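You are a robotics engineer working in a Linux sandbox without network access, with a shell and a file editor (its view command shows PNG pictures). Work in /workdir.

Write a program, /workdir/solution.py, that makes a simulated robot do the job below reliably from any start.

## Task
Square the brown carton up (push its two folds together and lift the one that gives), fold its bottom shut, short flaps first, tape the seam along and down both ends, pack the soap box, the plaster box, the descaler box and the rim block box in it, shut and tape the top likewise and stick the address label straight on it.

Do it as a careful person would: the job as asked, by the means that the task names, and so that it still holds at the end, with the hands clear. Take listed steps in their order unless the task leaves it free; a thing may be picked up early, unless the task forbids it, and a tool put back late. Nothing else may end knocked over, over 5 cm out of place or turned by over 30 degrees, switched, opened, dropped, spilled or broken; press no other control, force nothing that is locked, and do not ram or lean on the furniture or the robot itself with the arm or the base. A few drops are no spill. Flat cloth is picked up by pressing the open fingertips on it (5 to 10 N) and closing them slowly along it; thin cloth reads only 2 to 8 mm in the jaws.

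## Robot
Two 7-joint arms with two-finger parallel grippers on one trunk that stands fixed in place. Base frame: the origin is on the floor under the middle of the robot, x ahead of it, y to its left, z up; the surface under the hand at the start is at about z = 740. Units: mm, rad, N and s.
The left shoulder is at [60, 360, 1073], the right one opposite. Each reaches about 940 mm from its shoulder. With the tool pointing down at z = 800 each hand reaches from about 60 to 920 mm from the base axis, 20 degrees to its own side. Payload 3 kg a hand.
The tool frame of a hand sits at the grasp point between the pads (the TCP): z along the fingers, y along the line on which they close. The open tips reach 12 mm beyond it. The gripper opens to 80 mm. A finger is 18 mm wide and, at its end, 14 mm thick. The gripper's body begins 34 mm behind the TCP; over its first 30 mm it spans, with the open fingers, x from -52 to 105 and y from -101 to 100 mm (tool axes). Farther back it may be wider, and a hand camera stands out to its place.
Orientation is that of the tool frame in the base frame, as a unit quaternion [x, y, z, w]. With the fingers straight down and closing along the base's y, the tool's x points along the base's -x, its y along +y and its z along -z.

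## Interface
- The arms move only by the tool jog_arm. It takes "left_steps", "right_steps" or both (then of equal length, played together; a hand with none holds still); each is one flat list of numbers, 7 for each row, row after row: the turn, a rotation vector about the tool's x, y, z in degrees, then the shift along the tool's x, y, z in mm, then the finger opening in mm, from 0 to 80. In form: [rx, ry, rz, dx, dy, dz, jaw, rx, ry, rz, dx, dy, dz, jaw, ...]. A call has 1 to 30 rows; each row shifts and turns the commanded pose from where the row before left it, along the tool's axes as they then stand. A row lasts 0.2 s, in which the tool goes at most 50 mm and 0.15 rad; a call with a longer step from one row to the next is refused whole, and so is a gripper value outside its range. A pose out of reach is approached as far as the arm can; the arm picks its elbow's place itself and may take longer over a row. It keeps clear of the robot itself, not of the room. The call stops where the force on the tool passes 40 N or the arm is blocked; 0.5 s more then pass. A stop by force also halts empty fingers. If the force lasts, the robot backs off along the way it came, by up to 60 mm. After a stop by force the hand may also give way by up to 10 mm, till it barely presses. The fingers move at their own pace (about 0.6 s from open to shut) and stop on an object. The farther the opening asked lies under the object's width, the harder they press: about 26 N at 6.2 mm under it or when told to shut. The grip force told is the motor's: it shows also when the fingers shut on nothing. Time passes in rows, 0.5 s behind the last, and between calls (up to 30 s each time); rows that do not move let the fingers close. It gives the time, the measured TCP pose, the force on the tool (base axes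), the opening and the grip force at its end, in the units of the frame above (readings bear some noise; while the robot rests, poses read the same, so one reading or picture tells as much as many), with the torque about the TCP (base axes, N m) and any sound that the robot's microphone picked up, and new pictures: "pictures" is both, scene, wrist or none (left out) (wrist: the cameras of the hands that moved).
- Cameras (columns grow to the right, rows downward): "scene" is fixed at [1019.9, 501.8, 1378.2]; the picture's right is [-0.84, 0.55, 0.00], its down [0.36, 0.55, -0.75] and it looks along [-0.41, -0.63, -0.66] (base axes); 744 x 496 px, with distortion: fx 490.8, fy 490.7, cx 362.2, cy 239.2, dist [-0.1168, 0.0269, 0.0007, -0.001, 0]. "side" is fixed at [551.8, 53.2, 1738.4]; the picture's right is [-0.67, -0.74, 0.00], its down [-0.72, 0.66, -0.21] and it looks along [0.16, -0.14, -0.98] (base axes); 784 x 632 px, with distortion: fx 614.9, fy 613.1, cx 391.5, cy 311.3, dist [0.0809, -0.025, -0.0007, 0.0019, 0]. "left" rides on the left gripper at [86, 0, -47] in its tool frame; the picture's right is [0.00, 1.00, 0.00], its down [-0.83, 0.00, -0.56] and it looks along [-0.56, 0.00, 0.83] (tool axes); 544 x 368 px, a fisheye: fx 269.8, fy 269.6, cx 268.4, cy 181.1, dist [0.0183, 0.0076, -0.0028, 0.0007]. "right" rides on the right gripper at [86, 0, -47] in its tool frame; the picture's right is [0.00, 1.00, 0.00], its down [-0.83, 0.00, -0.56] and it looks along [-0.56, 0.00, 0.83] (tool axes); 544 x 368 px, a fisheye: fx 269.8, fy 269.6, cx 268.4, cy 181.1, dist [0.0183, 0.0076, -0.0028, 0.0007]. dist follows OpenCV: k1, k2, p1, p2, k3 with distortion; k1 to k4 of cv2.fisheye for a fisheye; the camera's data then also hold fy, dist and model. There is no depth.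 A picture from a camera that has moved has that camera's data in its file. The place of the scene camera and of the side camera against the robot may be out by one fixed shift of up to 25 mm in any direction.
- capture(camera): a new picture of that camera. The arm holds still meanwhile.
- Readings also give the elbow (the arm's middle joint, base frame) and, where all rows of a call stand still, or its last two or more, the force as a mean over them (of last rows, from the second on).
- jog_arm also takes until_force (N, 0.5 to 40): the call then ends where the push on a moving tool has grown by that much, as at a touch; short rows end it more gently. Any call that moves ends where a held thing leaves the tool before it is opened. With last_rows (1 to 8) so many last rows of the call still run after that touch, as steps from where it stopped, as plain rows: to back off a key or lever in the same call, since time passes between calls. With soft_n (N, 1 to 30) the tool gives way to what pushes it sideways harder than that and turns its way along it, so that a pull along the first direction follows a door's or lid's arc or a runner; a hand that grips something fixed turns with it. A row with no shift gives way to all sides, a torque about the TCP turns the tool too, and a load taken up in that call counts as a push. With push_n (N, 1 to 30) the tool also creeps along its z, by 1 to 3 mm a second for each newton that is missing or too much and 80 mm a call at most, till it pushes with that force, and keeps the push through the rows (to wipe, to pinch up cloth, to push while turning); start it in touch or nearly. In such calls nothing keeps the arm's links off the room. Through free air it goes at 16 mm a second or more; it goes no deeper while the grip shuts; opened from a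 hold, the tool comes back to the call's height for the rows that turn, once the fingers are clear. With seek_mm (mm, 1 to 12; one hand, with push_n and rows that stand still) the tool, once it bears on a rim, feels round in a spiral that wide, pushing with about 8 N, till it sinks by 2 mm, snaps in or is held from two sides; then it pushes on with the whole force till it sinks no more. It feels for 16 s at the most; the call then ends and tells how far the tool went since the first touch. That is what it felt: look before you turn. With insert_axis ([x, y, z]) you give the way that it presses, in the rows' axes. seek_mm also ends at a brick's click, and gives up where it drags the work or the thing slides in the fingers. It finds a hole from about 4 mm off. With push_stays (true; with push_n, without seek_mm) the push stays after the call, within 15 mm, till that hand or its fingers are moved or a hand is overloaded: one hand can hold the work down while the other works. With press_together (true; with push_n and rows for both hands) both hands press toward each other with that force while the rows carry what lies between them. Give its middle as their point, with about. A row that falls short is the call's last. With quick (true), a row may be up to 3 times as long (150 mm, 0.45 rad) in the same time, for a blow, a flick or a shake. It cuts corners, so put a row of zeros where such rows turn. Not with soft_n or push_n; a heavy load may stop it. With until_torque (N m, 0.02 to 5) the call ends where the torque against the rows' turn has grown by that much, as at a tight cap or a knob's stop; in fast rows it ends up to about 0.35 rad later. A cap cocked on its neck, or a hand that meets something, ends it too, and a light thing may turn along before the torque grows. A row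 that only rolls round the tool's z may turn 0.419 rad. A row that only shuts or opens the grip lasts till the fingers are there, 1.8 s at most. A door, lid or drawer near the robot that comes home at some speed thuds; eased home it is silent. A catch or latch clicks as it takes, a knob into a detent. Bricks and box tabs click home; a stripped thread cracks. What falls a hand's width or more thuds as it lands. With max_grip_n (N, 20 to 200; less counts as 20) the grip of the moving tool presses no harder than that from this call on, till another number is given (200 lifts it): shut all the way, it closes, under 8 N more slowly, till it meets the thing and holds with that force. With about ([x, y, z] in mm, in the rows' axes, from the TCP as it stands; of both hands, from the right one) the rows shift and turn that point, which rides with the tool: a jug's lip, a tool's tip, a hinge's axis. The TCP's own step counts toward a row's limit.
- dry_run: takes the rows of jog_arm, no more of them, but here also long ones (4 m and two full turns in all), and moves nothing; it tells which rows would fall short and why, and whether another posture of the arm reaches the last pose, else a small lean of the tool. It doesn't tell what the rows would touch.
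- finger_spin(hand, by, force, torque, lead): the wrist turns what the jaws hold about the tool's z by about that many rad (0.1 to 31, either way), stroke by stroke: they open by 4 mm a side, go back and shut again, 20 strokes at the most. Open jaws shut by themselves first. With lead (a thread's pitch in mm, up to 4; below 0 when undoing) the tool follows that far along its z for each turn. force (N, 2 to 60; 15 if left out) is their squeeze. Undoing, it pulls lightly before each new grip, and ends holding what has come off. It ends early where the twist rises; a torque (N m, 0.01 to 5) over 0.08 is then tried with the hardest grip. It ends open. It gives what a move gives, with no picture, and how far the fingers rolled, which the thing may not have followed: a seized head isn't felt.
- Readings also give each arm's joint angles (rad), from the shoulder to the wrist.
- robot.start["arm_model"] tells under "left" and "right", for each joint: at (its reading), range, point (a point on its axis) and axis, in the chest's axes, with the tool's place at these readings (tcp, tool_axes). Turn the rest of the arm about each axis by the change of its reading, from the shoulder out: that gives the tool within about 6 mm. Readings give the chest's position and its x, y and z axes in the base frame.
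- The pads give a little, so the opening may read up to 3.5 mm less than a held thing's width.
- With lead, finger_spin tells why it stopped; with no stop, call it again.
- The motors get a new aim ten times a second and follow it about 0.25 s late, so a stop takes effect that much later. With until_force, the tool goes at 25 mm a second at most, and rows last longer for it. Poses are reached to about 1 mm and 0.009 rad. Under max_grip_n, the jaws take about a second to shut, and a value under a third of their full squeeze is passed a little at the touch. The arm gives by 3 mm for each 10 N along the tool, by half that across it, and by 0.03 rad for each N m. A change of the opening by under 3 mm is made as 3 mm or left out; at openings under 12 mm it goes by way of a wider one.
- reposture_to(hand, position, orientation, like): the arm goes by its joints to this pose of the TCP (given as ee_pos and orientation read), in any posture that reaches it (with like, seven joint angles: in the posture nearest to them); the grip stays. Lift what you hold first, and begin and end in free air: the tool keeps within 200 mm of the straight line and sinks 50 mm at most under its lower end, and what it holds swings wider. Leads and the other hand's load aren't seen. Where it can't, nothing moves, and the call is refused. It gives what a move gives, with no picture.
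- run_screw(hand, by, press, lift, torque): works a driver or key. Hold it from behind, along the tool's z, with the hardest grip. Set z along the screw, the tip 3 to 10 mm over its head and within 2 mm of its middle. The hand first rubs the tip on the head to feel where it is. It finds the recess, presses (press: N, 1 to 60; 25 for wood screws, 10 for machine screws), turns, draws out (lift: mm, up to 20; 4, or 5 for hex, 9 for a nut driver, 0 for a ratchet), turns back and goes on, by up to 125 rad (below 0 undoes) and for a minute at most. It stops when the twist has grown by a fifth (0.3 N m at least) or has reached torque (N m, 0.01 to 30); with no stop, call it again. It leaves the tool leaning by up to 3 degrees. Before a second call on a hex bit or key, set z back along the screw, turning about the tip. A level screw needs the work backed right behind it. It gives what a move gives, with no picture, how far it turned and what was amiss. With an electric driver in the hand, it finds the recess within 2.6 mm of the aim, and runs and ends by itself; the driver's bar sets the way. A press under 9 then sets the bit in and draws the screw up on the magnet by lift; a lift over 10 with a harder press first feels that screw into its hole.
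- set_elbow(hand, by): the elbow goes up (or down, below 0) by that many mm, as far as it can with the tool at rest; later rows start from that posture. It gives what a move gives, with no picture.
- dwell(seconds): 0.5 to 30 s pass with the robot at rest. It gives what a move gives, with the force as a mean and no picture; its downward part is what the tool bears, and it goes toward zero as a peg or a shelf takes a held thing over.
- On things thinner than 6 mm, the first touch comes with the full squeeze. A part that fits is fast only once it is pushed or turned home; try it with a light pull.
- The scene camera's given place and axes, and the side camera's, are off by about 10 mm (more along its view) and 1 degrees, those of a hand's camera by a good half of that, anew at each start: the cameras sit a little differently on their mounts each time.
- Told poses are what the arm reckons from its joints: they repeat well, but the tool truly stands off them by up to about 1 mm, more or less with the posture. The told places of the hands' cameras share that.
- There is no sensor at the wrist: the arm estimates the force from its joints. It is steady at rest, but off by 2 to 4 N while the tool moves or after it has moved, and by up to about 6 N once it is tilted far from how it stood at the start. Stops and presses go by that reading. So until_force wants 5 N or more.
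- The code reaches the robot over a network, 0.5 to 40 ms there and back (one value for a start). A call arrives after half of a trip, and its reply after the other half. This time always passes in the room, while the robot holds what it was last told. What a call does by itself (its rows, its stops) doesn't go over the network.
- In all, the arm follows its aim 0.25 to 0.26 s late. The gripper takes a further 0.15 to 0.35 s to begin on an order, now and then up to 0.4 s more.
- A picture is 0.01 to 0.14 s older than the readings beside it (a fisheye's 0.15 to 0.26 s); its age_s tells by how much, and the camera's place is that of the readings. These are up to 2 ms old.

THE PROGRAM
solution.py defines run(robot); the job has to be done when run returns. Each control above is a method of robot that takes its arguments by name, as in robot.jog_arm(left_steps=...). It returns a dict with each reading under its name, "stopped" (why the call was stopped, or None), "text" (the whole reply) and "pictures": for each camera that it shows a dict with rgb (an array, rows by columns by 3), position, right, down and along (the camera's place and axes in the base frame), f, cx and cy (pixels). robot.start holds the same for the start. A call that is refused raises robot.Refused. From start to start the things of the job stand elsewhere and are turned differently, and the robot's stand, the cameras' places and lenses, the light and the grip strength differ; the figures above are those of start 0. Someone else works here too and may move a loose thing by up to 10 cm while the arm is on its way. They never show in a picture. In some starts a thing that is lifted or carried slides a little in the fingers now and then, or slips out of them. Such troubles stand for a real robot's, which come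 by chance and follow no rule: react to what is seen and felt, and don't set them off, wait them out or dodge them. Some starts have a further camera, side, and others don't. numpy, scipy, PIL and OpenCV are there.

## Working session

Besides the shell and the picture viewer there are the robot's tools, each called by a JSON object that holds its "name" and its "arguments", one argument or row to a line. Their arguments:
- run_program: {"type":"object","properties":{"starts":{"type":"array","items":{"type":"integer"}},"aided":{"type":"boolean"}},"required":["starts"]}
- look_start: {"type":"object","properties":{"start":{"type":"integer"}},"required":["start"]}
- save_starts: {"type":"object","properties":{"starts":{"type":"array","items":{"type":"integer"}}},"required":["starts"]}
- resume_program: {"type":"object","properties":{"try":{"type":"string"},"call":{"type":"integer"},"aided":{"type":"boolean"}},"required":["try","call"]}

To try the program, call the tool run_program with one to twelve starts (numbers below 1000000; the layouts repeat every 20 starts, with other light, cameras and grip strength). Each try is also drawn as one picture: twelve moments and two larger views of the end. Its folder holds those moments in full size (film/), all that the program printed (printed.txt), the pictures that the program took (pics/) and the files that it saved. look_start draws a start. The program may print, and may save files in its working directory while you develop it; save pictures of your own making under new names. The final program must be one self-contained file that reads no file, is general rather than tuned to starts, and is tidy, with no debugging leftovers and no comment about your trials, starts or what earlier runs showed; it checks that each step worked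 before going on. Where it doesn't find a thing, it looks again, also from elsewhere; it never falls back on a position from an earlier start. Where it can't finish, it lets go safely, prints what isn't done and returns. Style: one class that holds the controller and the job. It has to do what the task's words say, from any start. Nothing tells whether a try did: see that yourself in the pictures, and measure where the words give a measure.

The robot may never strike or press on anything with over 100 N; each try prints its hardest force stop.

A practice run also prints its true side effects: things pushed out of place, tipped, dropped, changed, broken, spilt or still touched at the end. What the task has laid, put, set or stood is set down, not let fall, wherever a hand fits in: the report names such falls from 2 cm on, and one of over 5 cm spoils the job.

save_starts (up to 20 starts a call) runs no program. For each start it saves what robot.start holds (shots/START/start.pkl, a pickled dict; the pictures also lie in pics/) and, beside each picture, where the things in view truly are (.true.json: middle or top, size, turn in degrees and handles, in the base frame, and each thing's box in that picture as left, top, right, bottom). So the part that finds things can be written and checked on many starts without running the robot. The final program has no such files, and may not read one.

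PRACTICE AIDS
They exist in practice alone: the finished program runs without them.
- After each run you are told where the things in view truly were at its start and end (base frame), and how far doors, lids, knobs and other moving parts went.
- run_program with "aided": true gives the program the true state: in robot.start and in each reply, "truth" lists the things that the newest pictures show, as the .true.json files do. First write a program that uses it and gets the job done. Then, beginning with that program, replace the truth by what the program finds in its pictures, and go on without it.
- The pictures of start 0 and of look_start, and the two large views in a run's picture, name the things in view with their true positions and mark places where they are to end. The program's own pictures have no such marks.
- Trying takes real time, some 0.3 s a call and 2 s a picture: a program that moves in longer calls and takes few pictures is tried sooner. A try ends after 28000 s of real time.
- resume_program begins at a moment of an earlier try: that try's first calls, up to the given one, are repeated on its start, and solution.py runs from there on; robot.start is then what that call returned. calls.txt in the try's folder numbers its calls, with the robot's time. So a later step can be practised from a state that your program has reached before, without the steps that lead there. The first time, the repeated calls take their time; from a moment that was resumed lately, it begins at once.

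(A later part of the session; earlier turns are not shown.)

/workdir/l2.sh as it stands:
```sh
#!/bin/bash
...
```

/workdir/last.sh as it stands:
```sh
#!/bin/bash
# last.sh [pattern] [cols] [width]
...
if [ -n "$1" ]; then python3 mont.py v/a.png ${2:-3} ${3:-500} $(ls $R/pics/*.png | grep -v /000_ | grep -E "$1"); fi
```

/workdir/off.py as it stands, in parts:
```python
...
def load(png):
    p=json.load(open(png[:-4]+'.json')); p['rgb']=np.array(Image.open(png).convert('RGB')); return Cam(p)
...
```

```bash
cd /workdir && ./l2.sh 'scene|side' 3 500 | sed -E 's/gun=.*//'
```

```text
runs/017_start8 23:04:28
[2] 14s  | l 560,150,1000 F -1.5,1.5,-1.2 | r 686,-272,772 F 0,0.3,1.7
[3] 15s  | r 686,-272,765 err 0,0,4/0 F -3,-0.9,6.5
[4] 16s drag | r 647,-253,765 err 1,-0,4/1 F 2.8,-1.6,5.8
[5] 17s  | r 646,-252,841 F 1.2,-0.6,0.1 th=2 tilt 0 at [666, -175, 742] yaw -95
[7] 21s  | l 678,-36,755 F -2.7,1.6,-1.5 | r 637,-483,762 err -2,0,1/0 F 0.3,0.8,0.4
[8] 22s  | l 679,-47,754 err 2,8,-0/1 F -1.3,22.1,1.3 | r 639,-473,761 err -2,-9,2/1 F -0.4,-18.6,-0.1
[9] 26s  | l 677,-48,754 F -1.1,1.9,-2.5 | r 642,-442,851 F -0.2,-0.9,0.5 th=2 tilt 0 at [666, -186, 742] yaw -95
[11] 35s diamond | l 664,-190,969 F -0.5,2.8,-2.3 | r 638,-476,762 err -2,-0,1/0 F 0.1,-0.2,1.8 th=2 tilt 1 at [666, -186, 744] yaw -95
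[ 658.5 -270.5  740. ] [ 08715574  0.9961947  -0.        ]
[12] 37s  | l 532,-259,1032 err 98,52,-48/40 F -2.4,-0.2,-1.6 | r 773,-341,938 err -110,-111,-142/45 F -0.4,-1.3,0
     resync left
     resync right
ABORT
```

```bash
cd /workdir; ls; wc -l *.py
```

```text
cam.py
e1.py
e10.py
e2.py
e3.py
e4.py
e5.py
e6.py
e7.py
e8.py
e9.py
fl.py
gunlib.py
kin.py
l2.sh
last.sh
lib.py
mk.sh
mont.py
off.py
p1.py
pics
plan.py
runs
shots
solution.py
sq.py
start0
v
   29 cam.py
   17 e1.py
   10 e10.py
   22 e2.py
   17 e3.py
   17 e4.py
   19 e5.py
   36 e6.py
   32 e7.py
   33 e8.py
    4 e9.py
   29 fl.py
   14 gunlib.py
   33 kin.py
  121 lib.py
   17 mont.py
   17 off.py
    4 p1.py
   45 plan.py
  272 solution.py
   50 sq.py
  838 total
```

```bash
cd /workdir; cat lib.py; cat sq.py; cat fl.py; cat e10.py; cat mk.sh l2.sh
```

```text
import math, pickle, os, time
import numpy as np
import cv2
from scipy.spatial.transform import Rotation as Rot, Slerp

def V(*a): return np.array(a, float)
def unit(v):
    v = np.asarray(v, float); return v / np.linalg.norm(v)
def rot(axis, deg): return Rot.from_rotvec(unit(axis) * math.radians(deg)).as_matrix()
X, Y, Z = np.eye(3)
def frame(z, x=None, y=None):
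    z = unit(z)
    if x is not None:
        x = np.asarray(x, float); x = unit(x - z * (x @ z)); y = np.cross(z, x)
    else:
        y = np.asarray(y, float); y = unit(y - z * (y @ z)); x = np.cross(y, z)
    return np.column_stack([x, y, z])
DOWN = frame(-Z, y=Y)
CAM_P = V(86, 0, -47); CAM_ALONG = unit([-0.563, 0, 0.826])
def look_pose(eye, target, xdir):
    """tool pose which puts the hand camera at eye looking at target"""
    a = unit(np.asarray(target, float) - eye)
    Rc = frame(a, x=xdir)
    Rt = frame(CAM_ALONG, x=X)
    R = Rc @ Rt.T
    return np.asarray(eye, float) - R @ CAM_P, R

_log = None
def log(*a):
    global _log
    if _log is None: _log = open('log.txt', 'w')
    print(*a, file=_log, flush=True)
class Abort(Exception): pass
def run(robot):
    try: main(robot)
    except Abort: log('ABORT')
class Bot:
    def __init__(s, robot):
        s.r = robot; s.last = robot.start; s.jaw = {}; s.cmd = {}; s.n = 0
        for h in ('left', 'right'):
            s.cmd[h] = s.pose(h); s.jaw[h] = 0 if s.last[h + '_finger_force'] > 10 else min(80, max(0, s.last[h + '_gripper_width']))
    def pose(s, h):
        return np.array(s.last[h + '_ee_pos'], float), Rot.from_quat(s.last[h + '_orientation']).as_matrix()
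    def force(s, h): return np.array(s.last[h + '_ft_force'], float)
    def rows(s, h, path):
        p, R = s.cmd[h]; out = []
        for q, S, j in path:
            out += list(np.degrees(Rot.from_matrix(R.T @ S).as_rotvec())) + list(R.T @ (q - p)) + [j]
            p, R = q, S
        return [float(v) for v in out]
    def show(s, tag='', hands=('left', 'right')):
        L = s.last; f = lambda v, n=0: ','.join(f'{x:.{n}f}' for x in v)
        t = f"[{s.n}] {L['clock']:.0f}s {tag}" + (' STOP:' + L['stopped'][:60] if L['stopped'] else '')
        for h in hands:
            p, R = s.pose(h); q, S = s.cmd[h]; e = np.linalg.norm(p - q); a = math.degrees(Rot.from_matrix(R.T @ S).magnitude())
            t += f" | {h[0]} {f(p)}" + (f" err {f(p - q)}/{a:.0f}" if e > 2 or a > 1.5 else '') + f" F {f(L[h + '_ft_force'], 1)} w{L[h + '_gripper_width']:.1f}"
            if s.verbose: t += f" T {f(L[h + '_torque'], 2)} q {f(L[h + '_joint angles'], 1)}"
        log(t)
    verbose = False; strict = True
    def play(s, paths, tag='', **kw):
        n = len(next(iter(paths.values())))
        pics = kw.pop('pictures', None)
        for a in range(0, n, 30):
            k = dict(kw)
            if pics and a + 30 >= n: k['pictures'] = pics
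            for h in paths: k[h + '_steps'] = s.rows(h, paths[h][a:a + 30])
            s.last = s.r.jog_arm(**k); s.n += 1
            for h in paths:
                q, S, j = paths[h][a:a + 30][-1]; s.cmd[h] = (q, S); s.jaw[h] = j
            if s.last['stopped']:
                s.show(tag, paths)
                for h in paths: s.cmd[h] = s.pose(h)
                if s.strict and 'until_force' not in kw: s.snap('scene'); raise Abort()
                return s.last
        s.show(tag, paths)
        bad = False
        extra = [l for l in s.last['text'].split('\n') if not l.startswith(('clock', 'left', 'right', 'chest', 'truth', 'stops so far'))]
        if extra: log('     !', ' | '.join(extra)[:500])
        for h in paths:
            if np.linalg.norm(s.pose(h)[0] - s.cmd[h][0]) > 12: s.cmd[h] = s.pose(h); log('     resync', h); bad = True
        if bad and s.strict: s.snap('scene'); raise Abort()
        return s.last
    def go(s, left=None, right=None, step=40, turn=7.5, tag='', **kw):
        """each hand: list of waypoints (p, R, jaw), None = keep"""
        W = {h: (w if isinstance(w, list) else [w]) for h, w in (('left', left), ('right', right)) if w is not None}
        m = max(len(w) for w in W.values())
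        cur = {h: (*s.cmd[h], s.jaw[h]) for h in W}; paths = {h: [] for h in W}
        for i in range(m):
            nxt = {}; n = 1
            for h in W:
                w = tuple(W[h][i]) if i < len(W[h]) else ()
                w = w + (None,) * (3 - len(w))
                nxt[h] = tuple(c if v is None else (np.asarray(v, float) if k < 2 else v) for k, (v, c) in enumerate(zip(w, cur[h])))
                n = max(n, math.ceil(np.linalg.norm(nxt[h][0] - cur[h][0]) / step - 1e-6),
                        math.ceil(math.degrees(Rot.from_matrix(cur[h][1].T @ nxt[h][1]).magnitude()) / turn - 1e-6))
            for h in W:
                rv = Rot.from_matrix(cur[h][1].T @ nxt[h][1]).as_rotvec()
                for k in range(1, n + 1):
                    t = k / n
                    paths[h].append((cur[h][0] + t * (nxt[h][0] - cur[h][0]), cur[h][1] @ Rot.from_rotvec(rv * t).as_matrix(), nxt[h][2]))
                cur[h] = nxt[h]
        return s.play(paths, tag, **kw)
    def snap(s, cam, name=None):
        r = s.r.capture(camera=cam); s.n += 1
        p = r['pictures'][cam]
        if name: pickle.dump(p, open(name + '.pkl', 'wb'))
        if 'truth' in r: s.last['truth'] = r['truth']
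        return p
    def tr(s):
        t = s.last.get('truth') or []
        return {a['name'].replace('brown carton ', '').replace('brown ', ''): a for a in t}
    def angles(s, tag=''):
        T = s.tr()
        k = lambda n: n[0].replace('b', 'k') + {'wall': 'W', 'bottom': 'B', 'top': 'T'}[n.split()[1]]
        log('     TR', tag, ' '.join(sorted((f"{k(n)}{a['now']:.0f}" for n, a in T.items() if 'now' in a), key=lambda x: x[1] + x[0])),
            *[f"{n[-3:]}={','.join('%.0f' % v for v in T[n]['centre'])} y{T[n].get('yaw'):.0f} t{T[n].get('tilt')}" for n in ('carton', 'red tape gun') if n in T])
    def repost(s, h, p, R, like=None, tag=''):
        k = {} if like is None else {'like': [float(v) for v in like]}
        s.last = s.r.reposture_to(hand=h, position=[float(v) for v in p], orientation=[float(v) for v in Rot.from_matrix(R).as_quat()], **k); s.n += 1
        s.cmd[h] = (np.array(p, float), R); s.show('repost ' + tag, (h,))
        if np.linalg.norm(s.pose(h)[0] - p) > 6: s.cmd[h] = s.pose(h)
sn=lambda a:math.sin(math.radians(a)); cs=lambda a:math.cos(math.radians(a))
up=lambda a,z:(a[0]+z*Z,)+tuple(a[1:])
def ang(b):
    T=b.tr(); c=T['carton']; a=180-T['back wall']['now'] if 'back wall' in T else T['left wall']['now']
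    log(f"      th={a:.1f} tilt {c['tilt']} at {c['centre']} yaw {c['yaw']}"); return a
def drag(b,goal):
    for i in range(3):
        b.snap('scene'); k=b.tr()['carton']; u=rot(Z,k['yaw'])@X; c=V(*k['centre'][:2],740)
        d=goal-c; dy=-90-k['yaw']
        if np.linalg.norm(d)<12: return
        m=c+85*u; R=rot(Z,-dy)@DOWN; m2=goal-85*Y
        b.go(right=[(m+Z*80,R,80),(m+Z*32,R,80)],left=(V(560,150,1000),DOWN,50)); b.go(right=(m+Z*21.5,R,80),step=3)
        b.go(right=(m+(m2-m)*1.3+Z*21.5,rot(Z,dy*1.3)@R,80),step=12,turn=2,tag='drag')
        b.go(right=up(b.cmd['right'],80)); ang(b)
def square(b,goal,psi,JW=50):
    k=b.tr()['carton']; u=rot(Z,k['yaw'])@X; c=V(*k['centre'][:2],740); w=np.cross(Z,u); B=c+120*u+3.5*Z
    def hand(sg,P,t,e=-9):
        R=rot(w,sg*t)@frame(-Z,x=sg*u); return (P-R@V(e,0,12),R,JW)
    L=lambda be,t,d: hand(-1,B+(-cs(be)*u+sn(be)*Z)*(240-d),t)
    R_=lambda be,t,d: hand(1,B+(cs(be)*u+sn(be)*Z)*(170-d),t)
    b.go(left=[up(L(0,7,-9),70),L(0,7,-9)],right=[up(R_(1.9,7,-9),70),R_(1.9,7,-9)],step=40)
    b.go(left=L(0,7,10),right=R_(1.9,7,10),step=5)
    b.go(left=[L(0,7,10),L(0,7,9),L(0,7,3)],right=[R_(9,10,10),R_(22,15,9),R_(36,20,2)],step=8); ang(b)
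    W=((12,42),(25,48),(38,54),(52,58),(66,64),(67,45),(68,28),(68,12),(68,3))
    b.go(left=[L(bl,min(40,7+bl*.8),0) for bl,br in W],right=[R_(br,min(40,max(20+bl*.4,0),16+br*.6),0) for bl,br in W],step=12,tag='diamond'); a=ang(b)
    if a<55: return False
    mid=B+85*u+150*Z
    cl=lambda sg,d,dz=0: hand(sg,mid+sg*u*(88.5-d)+dz*Z,90,0)
    b.go(right=[hand(1,B+185*u+30*Z,27),hand(1,B+190*u+100*Z,55),cl(1,-4)],step=15); ang(b)
    b.go(left=[L(78,55,0),hand(-1,B+232*Z-3.5*u,70)],step=8,tag='up'); ang(b)
    b.verbose=True
    b.go(left=[cl(-1,0,60),cl(-1,0)],step=10,tag='slide',pictures='scene'); ang(b)
    b.go(left=cl(-1,4),right=cl(1,4),step=3,tag='clamp'); ang(b)
    def carry(M,Q,roll=0):
        out=[]
        for sg in (-1,1):
            p,R,j=cl(sg,4); R=Q@R; p=M+Q@(p-mid); tip=p+R@V(0,0,12)
            out.append((tip-rot(Z,roll)@R@V(0,0,12)+Q@u*sg*9*sn(abs(roll)),rot(Z,roll)@R,j))
        return out
    dy=-90-k['yaw']-8; goal=goal+135.5*Z+rot(Z,-psi)@X*30
    W=[carry(mid+36*Z,np.eye(3))]+[carry(mid+36*Z+(goal+58*Z-mid-36*Z)*f,rot(Z,dy*f)@rot(-u,90*f)) for f in np.linspace(0,1,7)[1:]]
    b.go(left=[a[0] for a in W],right=[a[1] for a in W],step=15,turn=6,tag='flip'); ang(b)
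    W=[carry(goal+(58-48*f)*Z,rot(Z,dy-(psi-8)*f)@rot(-u,90),(psi-8)*f) for f in (.33,.66,1)]
    Q=rot(Z,dy-(psi-8)); v=Q@u
    b.go(left=[a[0] for a in W],right=[a[1] for a in W],step=10,tag='yaw',pictures='scene'); ang(b)
    W=carry(goal,Q@rot(-u,90),psi-8)
    b.go(left=W[0],right=W[1],step=4,tag='down'); ang(b); b.angles()
    b.go(left=(W[0][0]-v*15,),right=(W[1][0]+v*15,),step=5,tag='open',pictures='scene'); ang(b); b.angles()
    b.go(left=(W[0][0]-v*30+Z*150,),right=(W[1][0]+v*30+Z*150,),tag='away'); b.snap('side'); ang(b); b.angles()
    return True
def cframe(b):
    T=b.tr(); f=T['front wall'] if 'front wall' in T else T['carton']
    a=rot(Z,T['carton']['yaw'])@X
    if a[0]<0: a=-a
    if 'back wall' in T: c=(V(*T['carton']['centre'])+V(*T['back wall']['centre']))/2
    else: c=V(*T['inside']['centre'])
    c[2]=740; return c,a,np.cross(Z,a)
def short_flaps(b,c,a,n,rim,top=130):
    def H(sg,x,z):
        R=rot(n,-8)@frame(-Z,x=-sg*n); j=80 if sg<0 else 60
        return (c+a*sg*(120-x)+Z*(rim-4+z)+sg*(j/2+14)*(rot(n,-8)@a)-R@V(26,0,12),R,j)
    def arc(ph): 
        return (50*sn(ph)-3.5*cs(ph),50*cs(ph)+3.5*sn(ph)) if ph<=90 else (50*sn(ph),(50*sn(ph)-14)*cs(ph)/sn(ph)+3.5/sn(ph))
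    b.go(left=[up(b.cmd['left'],0),H(-1,-25,110)],right=[up(b.cmd['right'],0),H(1,-25,110)],tag='over')
    b.go(left=H(-1,-22,50),right=H(1,-22,50),step=20,pictures='scene'); b.angles()
    for ph in (10,30,60,90,110,top):
        b.go(left=H(-1,*arc(ph)),right=H(1,*arc(ph)),step=8,tag=f'ph{ph}'); b.angles()
    b.snap('scene')
    b.go(left=[H(-1,*arc(90)),H(-1,20,45),H(-1,-10,110)],right=[H(1,*arc(90)),H(1,20,45),H(1,-10,110)],step=12,tag='out',pictures='scene'); b.angles()
def long_flaps(b,c,a,n,rim,t=30):
    def H(sg,x,z):
        R=rot(a,-sg*t)@frame(-Z,x=sg*n); return (c+n*sg*(85-x)+Z*(rim+z)-R@V(-9,0,12),R,60)
    arc=lambda ph:(50*sn(ph)-3.5*cs(ph),50*cs(ph)+3.5*sn(ph)+(5 if ph>60 else 0)*min(1,(ph-60)/30))
    b.go(left=H(1,-60,130),right=H(-1,-60,130),tag='over')
    b.go(left=H(1,-20,50),right=H(-1,-20,50),step=20,pictures='scene'); b.angles()
    for ph in (10,30,60,80,90,94):
        b.go(left=H(1,*arc(ph)),right=H(-1,*arc(ph)),step=8,tag=f'ph{ph}'); b.angles()
    b.snap('scene')
    b.go(left=[H(1,*arc(60)),H(1,0,60),H(1,-40,130)],right=[H(-1,*arc(60)),H(-1,0,60),H(-1,-40,130)],step=12,tag='out',pictures='scene'); b.angles()
def main(robot):
    b = Bot(robot)
    drag(b,V(655,-172,740))
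    square(b,V(672,-205,740),25)
    c,a,n=cframe(b); log(c,a)
    b.go(left=(c+n*220+Z*340-a*60,rot(a,-45)@DOWN),right=(c-n*220+Z*340+a*60,rot(a,45)@DOWN))
    short_flaps(b,c,a,n,186)
    b.snap('side'); c,a,n=cframe(b); log(c,a); b.angles()
    long_flaps(b,c,a,n,186)
    b.snap('side'); b.angles()
#!/bin/bash
cd /workdir; cat lib.py cam.py kin.py "$@" > solution.py; python3 -c "import ast;ast.parse(open('solution.py').read())"
#!/bin/bash
/workdir/last.sh "$@" | tr '\n' '~' | sed 's/~      th/ th/g' | tr '~' '\n' | sed -E 's/\.0//g; s/ w[0-9.]+//g' | sed -E "s/ T [^ ]*//g" | cut -c1-260
```

View /workdir/start0/pics/000_side.png

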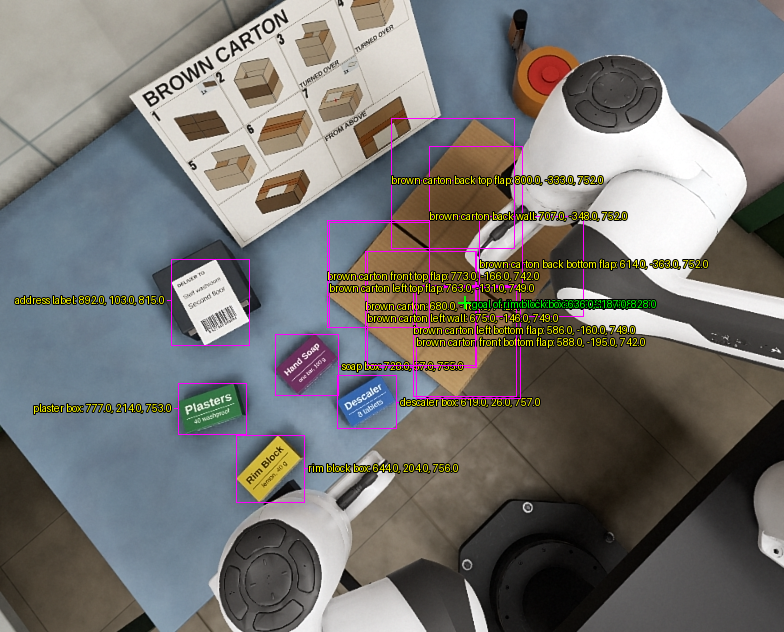

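```bash
cd /workdir; cat cam.py kin.py off.py plan.py gunlib.py e5.py last.sh mont.py; cat start0/pics/000_side.true.json 2>/dev/null | head -c 3000; ls shots/8 shots/8/pics
```

```text
class Cam:
    def __init__(s, p):
        s.p = p; s.o = np.array(p['position'], float)
        M = np.column_stack([p['right'], p['down'], p['along']]); u, _, vt = np.linalg.svd(M); s.R = u @ vt
        s.K = np.array([[p['f'], 0, p['cx']], [0, p.get('fy', p['f']), p['cy']], [0, 0, 1.]])
        s.d = np.array(p.get('dist', [0] * 5), float); s.fish = p.get('model') == 'fisheye'; s.rgb = p.get('rgb')
    def project(s, P):
        P = np.asarray(P, float); c = (P.reshape(-1, 3) - s.o) @ s.R
        if s.fish:
            r = np.hypot(c[:, 0], c[:, 1]) + 1e-9; t = np.arctan2(r, c[:, 2]); k = s.d
            xy = c[:, :2] * (t * (1 + k[0] * t**2 + k[1] * t**4 + k[2] * t**6 + k[3] * t**8) / r)[:, None]
            xy[t > 1.5] = 99
        else:
            x, y = (c[:, :2] / np.maximum(c[:, 2:], 1e-6)).T; r2 = x * x + y * y; k = s.d
            g = 1 + k[0] * r2 + k[1] * r2**2 + k[4] * r2**3
            xy = np.column_stack([x * g + 2 * k[2] * x * y + k[3] * (r2 + 2 * x * x), y * g + k[2] * (r2 + 2 * y * y) + 2 * k[3] * x * y])
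            xy[r2 > 2.0] = 99
        return (xy * [s.K[0, 0], s.K[1, 1]] + s.K[:2, 2]).reshape(P.shape[:-1] + (2,))
    def ray(s, uv):
        uv = np.asarray(uv, float); a = uv.reshape(-1, 1, 2)
        n = (cv2.fisheye.undistortPoints(a, s.K, s.d[:4]) if s.fish else cv2.undistortPoints(a, s.K, s.d)).reshape(-1, 2)
        d = np.column_stack([n, np.ones(len(n))]) @ s.R.T
        return (d / np.linalg.norm(d, axis=1, keepdims=True)).reshape(uv.shape[:-1] + (3,))
    def at_z(s, uv, z):
        d = s.ray(uv); return s.o + d * ((z - s.o[2]) / d[..., 2:])
    def ortho(s, o, u, v, nu, nv, res):
        g = np.asarray(o, float) + (np.arange(nu)[None, :, None] * res) * u + (np.arange(nv)[:, None, None] * res) * v
        m = s.project(g).astype(np.float32)
        return cv2.remap(s.rgb, m[..., 0], m[..., 1], cv2.INTER_LINEAR)
SHOULDER = {'left': V(60, 360, 1073), 'right': V(60, -360, 1073)}
class Arm:
    def __init__(s, m, chest=V(0, 0, 1073)):
        s.at = np.array(m['at']); s.lo, s.hi = np.array(m['range']).T
        s.pt = np.array(m['point']) + chest; s.ax = np.array([unit(a) for a in m['axis']])
        s.tcp = np.array(m['tcp']) + chest
        u, _, vt = np.linalg.svd(np.array(m['tool_axes']).T); s.R0 = u @ vt
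        s.K = np.array([np.cross(np.eye(3), a) for a in s.ax]); s.K2 = s.K @ s.K
    def fk(s, q):
        d = np.asarray(q) - s.at
        Rs = np.eye(3) + np.sin(d)[:, None, None] * s.K + (1 - np.cos(d))[:, None, None] * s.K2
        R = np.eye(3); t = np.zeros(3); P = np.empty((7, 3)); A = np.empty((7, 3))
        for i in range(7):
            P[i] = R @ s.pt[i] + t; A[i] = R @ s.ax[i]
            R = R @ Rs[i]; t = P[i] - R @ s.pt[i]
        return R @ s.tcp + t, R @ s.R0, P, A
    def ik(s, p, R, q, it=60, rest=None, gain=0.1, margin=0.03):
        q = np.array(q, float)
        for k in range(it):
            c, S, P, A = s.fk(q)
            e = np.r_[(p - c) / 300, cv2.Rodrigues(R @ S.T)[0].ravel()]
            J = np.vstack([np.cross(A, c - P).T / 300, A.T])
            n = np.linalg.norm(e)
            if n < 1e-4 and (rest is None or k > 25): break
            if n > 0.3: e *= 0.3 / n
            Ji = J.T @ np.linalg.inv(J @ J.T + 1e-3 * np.eye(6))
            dq = Ji @ e
            if rest is not None and k <= 20:
                nv = np.linalg.svd(J)[2][-1]; dq += nv * (nv @ (gain * rest(q)))
            q = np.clip(q + dq, s.lo + margin, s.hi - margin)
        c, S, P, A = s.fk(q)
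        return q, np.linalg.norm(p - c) + 300 * np.linalg.norm(cv2.Rodrigues(R @ S.T)[0])
    def margin(s, q): return float(np.min(np.minimum(q - s.lo, s.hi - q)))
import json, glob, sys
from PIL import Image, ImageDraw
from mont import mont
for f in ('lib.py','cam.py','kin.py'): exec(open('/workdir/'+f).read())
np.set_printoptions(precision=2, suppress=True, linewidth=160)
def load(png):
    p=json.load(open(png[:-4]+'.json')); p['rgb']=np.array(Image.open(png).convert('RGB')); return Cam(p)
S8=pickle.load(open('/workdir/shots/8/start.pkl','rb'))
ARM={h:Arm(S8['arm_model'][h]) for h in ('left','right')}
def grid(c,z,x0,x1,y0,y1,res=0.5,step=20):
    """top view, +x up, +y left"""
    im=Image.fromarray(c.ortho(V(x1,y1,z),-Y,-X,int((y1-y0)/res),int((x1-x0)/res),res)); d=ImageDraw.Draw(im,'RGBA')
    for x in range(int(math.ceil(x0/step)*step),int(x1),step):
        d.line([(0,(x1-x)/res),(im.width,(x1-x)/res)],fill=(255,255,255,60)); d.text((0,(x1-x)/res),str(x),fill=(255,255,0))
    for y in range(int(math.ceil(y0/step)*step),int(y1),step):
        d.line([((y1-y)/res,0),((y1-y)/res,im.height)],fill=(255,255,255,60)); d.text(((y1-y)/res,14),str(y),fill=(255,255,0))
    return im
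from off import *
exec(open('/workdir/gunlib.py').read())
def spheres(h,q,jaw=40):
    p,R,P,A=ARM[h].fk(q); side=A[5]*(1 if h=='right' else -1); W=P[4]
    f=A[4]*np.sign(A[4]@(P[3]-W)); S=[]
    for t in (0,.33,.66): S.append((P[1]+t*(P[2]-P[1]),62,'upper'))
    for k in (-35,35): S.append((P[3]+k*A[3],60,'elbow'))
    for d in (384,320,250): S.append((W+f*d,58,'fore'))
    for d,o,r in ((190,45,40),(140,75,32),(90,85,32),(45,80,40),(0,65,52)): S.append((W+f*d+side*o,r,'strip'))
    S.append((W,55,'wrist'))
    for z in (-245,-205,-165,-135): S.append((p+R@V(0,0,z),48,'l7'))
    S.append((p+R@V(42,0,-200)*0+(W+P[6]-R[:,2]*107)/2,50,'l6'))
    for y in (-75,-38,0,38,75):
        S.append((p+R@V(0,y,-58),24,'hand')); S.append((p+R@V(0,y,-78),28,'hand'))
    S.append((p+R@V(86,0,-50),19,'cam')); S.append((p+R@V(55,0,-85),12,'cam')); S.append((p+R@V(-38,0,-60),18,'box'))
    return S
def box(c,size,yaw=0): return (np.array(c,float),rot(Z,yaw),np.array(size)/2)
ROOM={'table':box((930,-200,720),(746,1400,40)),'boxes':box((710,110,757),(240,280,34)),'feeder':box((910,90,777),(200,200,76)),'card':box((1130,-250,900),(230,420,320))}
def clear(h,q,room=None,other=None):
    S=spheres(h,q); best=(999,'')
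    for n,(c,R,hs) in (ROOM if room is None else room).items():
        for p,r,nm in S:
            d=np.abs(R.T@(p-c))-hs; d=np.linalg.norm(np.maximum(d,0))+min(d.max(),0)-r
            if d<best[0]: best=(round(float(d)),nm+'-'+n)
    if other is not None:
        for p2,r2,n2 in other:
            for p,r,nm in S:
                d=np.linalg.norm(p-p2)-r-r2
                if d<best[0]: best=(round(float(d)),nm+'-o'+n2)
    return best
def sols(h,p,R,n=40,seed=0):
    A=ARM[h]; rng=np.random.default_rng(seed); out=[]
    for i in range(n):
        q0=A.at if i==0 else np.clip(A.at+rng.normal(0,1,7)*V(.6,.5,.7,.4,1.3,.6,1.5),A.lo+.1,A.hi-.1)
        q,e=A.ik(p,R,q0,50)
        if e<1 and q[3]>0.5 and all(np.abs(q-o).max()>0.3 for o in out): out.append(q)
    return sorted(out,key=lambda q:-A.margin(q))
def track(h,q,poses,step=25,turn=8):
    A=ARM[h]; Q=[]; worst=0; c,S=A.fk(q)[:2]
    for w in poses:
        p,R=w[:2]; rv=Rot.from_matrix(S.T@R).as_rotvec(); n=max(1,int(np.ceil(max(np.linalg.norm(p-c)/step,np.degrees(np.linalg.norm(rv))/turn))))
        for k in range(1,n+1):
            q,e=A.ik(c+(p-c)*k/n,S@Rot.from_rotvec(rv*k/n).as_matrix(),q,15); worst=max(worst,e)
        c,S=p,R; Q.append(q)
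    return np.array(Q),worst
def gun_true(b):
    """gun frame (origin at roller) from truth"""
    t=b.tr().get('red tape gun')
    if not t: return None
    return t
def gun_frame(s, alpha, up=Z):
    a=math.radians(alpha); gx=-math.cos(a)*s-math.sin(a)*up; gy=-math.sin(a)*s+math.cos(a)*up
    return np.column_stack([gx,gy,np.cross(gx,gy)])
def gun_in_tool(b,h='right'):
    t=b.tr().get('red tape gun')
    if not t: log('     no gun'); return
    p,R=b.pose(h); c=R.T@(np.array(t['centre'])-p); k=R.T@(np.array(t['handles'][0])-p)
    log('     gun in tool: centre',np.round(c),'handle',np.round(k),'yaw',t['yaw'],'tilt',t['tilt'])
    return c,k
GR=rot(Y,5); TP=V(-182,33.5,-3)
TR=GR.T@frame(-Z,x=-X)
def gtool(r,al,s):
    G=gun_frame(s,al); return (r+G@TP,G@TR,0)
def run(robot):
    b = Bot(robot)
    s=-X; T=lambda x,z,al: gtool(V(x,-300,z),al,s)
    b.go(right=T(740,830,70),turn=5,tag='hang')
    p,R=look_pose(V(620,-110,930),V(690,-300,770),Z)
    b.go(left=[(V(600,100,1050),frame(-Z,x=-Y)),(p,R)],pictures='both'); gun_in_tool(b)
    b.go(right=T(740,780,70),tag='near'); gun_in_tool(b)
    b.go(right=T(740,750,70),step=2,until_force=6,tag='touch'); gun_in_tool(b)
    z=(b.cmd['right'][0]-gtool(V(0,0,0),70,s)[0])[2]; log('z',z)
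    z-=3
    b.go(right=[T(740,z,70)]*3,tag='press'); gun_in_tool(b); b.snap('left')
    for x in (720,690,660):
        b.go(right=T(x,z,70),step=5,tag=f'x{x}'); gun_in_tool(b)
    b.snap('left'); b.angles()
    b.go(right=T(660,z+30,70),step=5,tag='lift'); gun_in_tool(b); b.snap('left'); b.angles()
#!/bin/bash
# last.sh [pattern] [cols] [width]
cd /workdir; R=$(ls -d runs/* | tail -1); echo $R $(date +%T); cut -c1-400 $R/log.txt; tail -5 $R/printed.txt
if [ -n "$1" ]; then python3 mont.py v/a.png ${2:-3} ${3:-500} $(ls $R/pics/*.png | grep -v /000_ | grep -E "$1"); fi
import sys
from PIL import Image, ImageDraw
def mont(files,out,cols=3,w=None,labels=None):
    ims=[Image.open(f).convert('RGB') if isinstance(f,str) else f for f in files]
    if w: ims=[i.resize((w,int(i.height*w/i.width)),Image.LANCZOS) for i in ims]
    W=max(i.width for i in ims);H=max(i.height for i in ims)
    rows=(len(ims)+cols-1)//cols
    M=Image.new('RGB',(W*cols,H*rows))
    d=ImageDraw.Draw(M)
    for k,i in enumerate(ims):
        M.paste(i,((k%cols)*W,(k//cols)*H))
        t=labels[k] if labels else (files[k].split('/')[-1] if isinstance(files[k],str) else '')
        d.rectangle([(k%cols)*W,(k//cols)*H,(k%cols)*W+7*len(t)+4,(k//cols)*H+13],fill=(0,0,0))
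        d.text(((k%cols)*W+2,(k//cols)*H+1),t,fill=(255,255,0))
    M.save(out)
if __name__=='__main__':
    mont(sys.argv[4:],sys.argv[1],int(sys.argv[2]),int(sys.argv[3]) or None)
shots/8:
pics
start.pkl

shots/8/pics:
000_left.json
000_left.png
000_left.true.json
000_right.json
000_right.png
000_right.true.json
000_scene.json
000_scene.png
000_scene.true.json
000_side.json
000_side.png
000_side.true.json
```

```bash
cd /workdir; ls -la v | head -50; ls runs; python3 -c "
import json
t=json.load(open('shots/8/pics/000_side.true.json'))
for a in (t if isinstance(t,list) else t.values()): print(a)
" | cut -c1-420
```

```text
total 11472
drwxr-xr-x 2 agent agent    4096 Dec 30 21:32 .
drwxr-xr-x 7 agent agent    4096 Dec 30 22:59 ..
-rw-r--r-- 1 agent agent  932847 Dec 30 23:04 a.png
-rw-r--r-- 1 agent agent 2317693 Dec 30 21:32 b.png
-rw-r--r-- 1 agent agent 1094224 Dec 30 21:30 card.png
-rw-r--r-- 1 agent agent 3252282 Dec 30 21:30 m0.png
-rw-r--r-- 1 agent agent 4130571 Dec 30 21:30 m1.png
002_start8
003_start8
004_start8
005_start8
006_start8
007_start8
008_start8
009_start8
010_start8
011_start8
012_start8
013_start8
014_start8
015_start8
016_start8
017_start8
0.0
[{'name': 'brown carton', 'centre': [760.0, -165.0, 742.0], 'size': [240.0, 101.0, 4.0], 'yaw': -90.0, 'tilt': 0, 'foot_top_z': [740.0, 743.0]}, {'name': 'soap box', 'centre': [770.0, 40.0, 755.0], 'size': [85.0, 54.0, 30.0], 'yaw': -87.0, 'tilt': 0, 'foot_top_z': [740.0, 770.0], 'box': [287, 302, 344, 347]}, {'name': 'brown carton inside', 'top': [715.0, -165.0, 828.0], 'size': [228.0, 158.0], 'yaw': -90.0}, {'name'
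```

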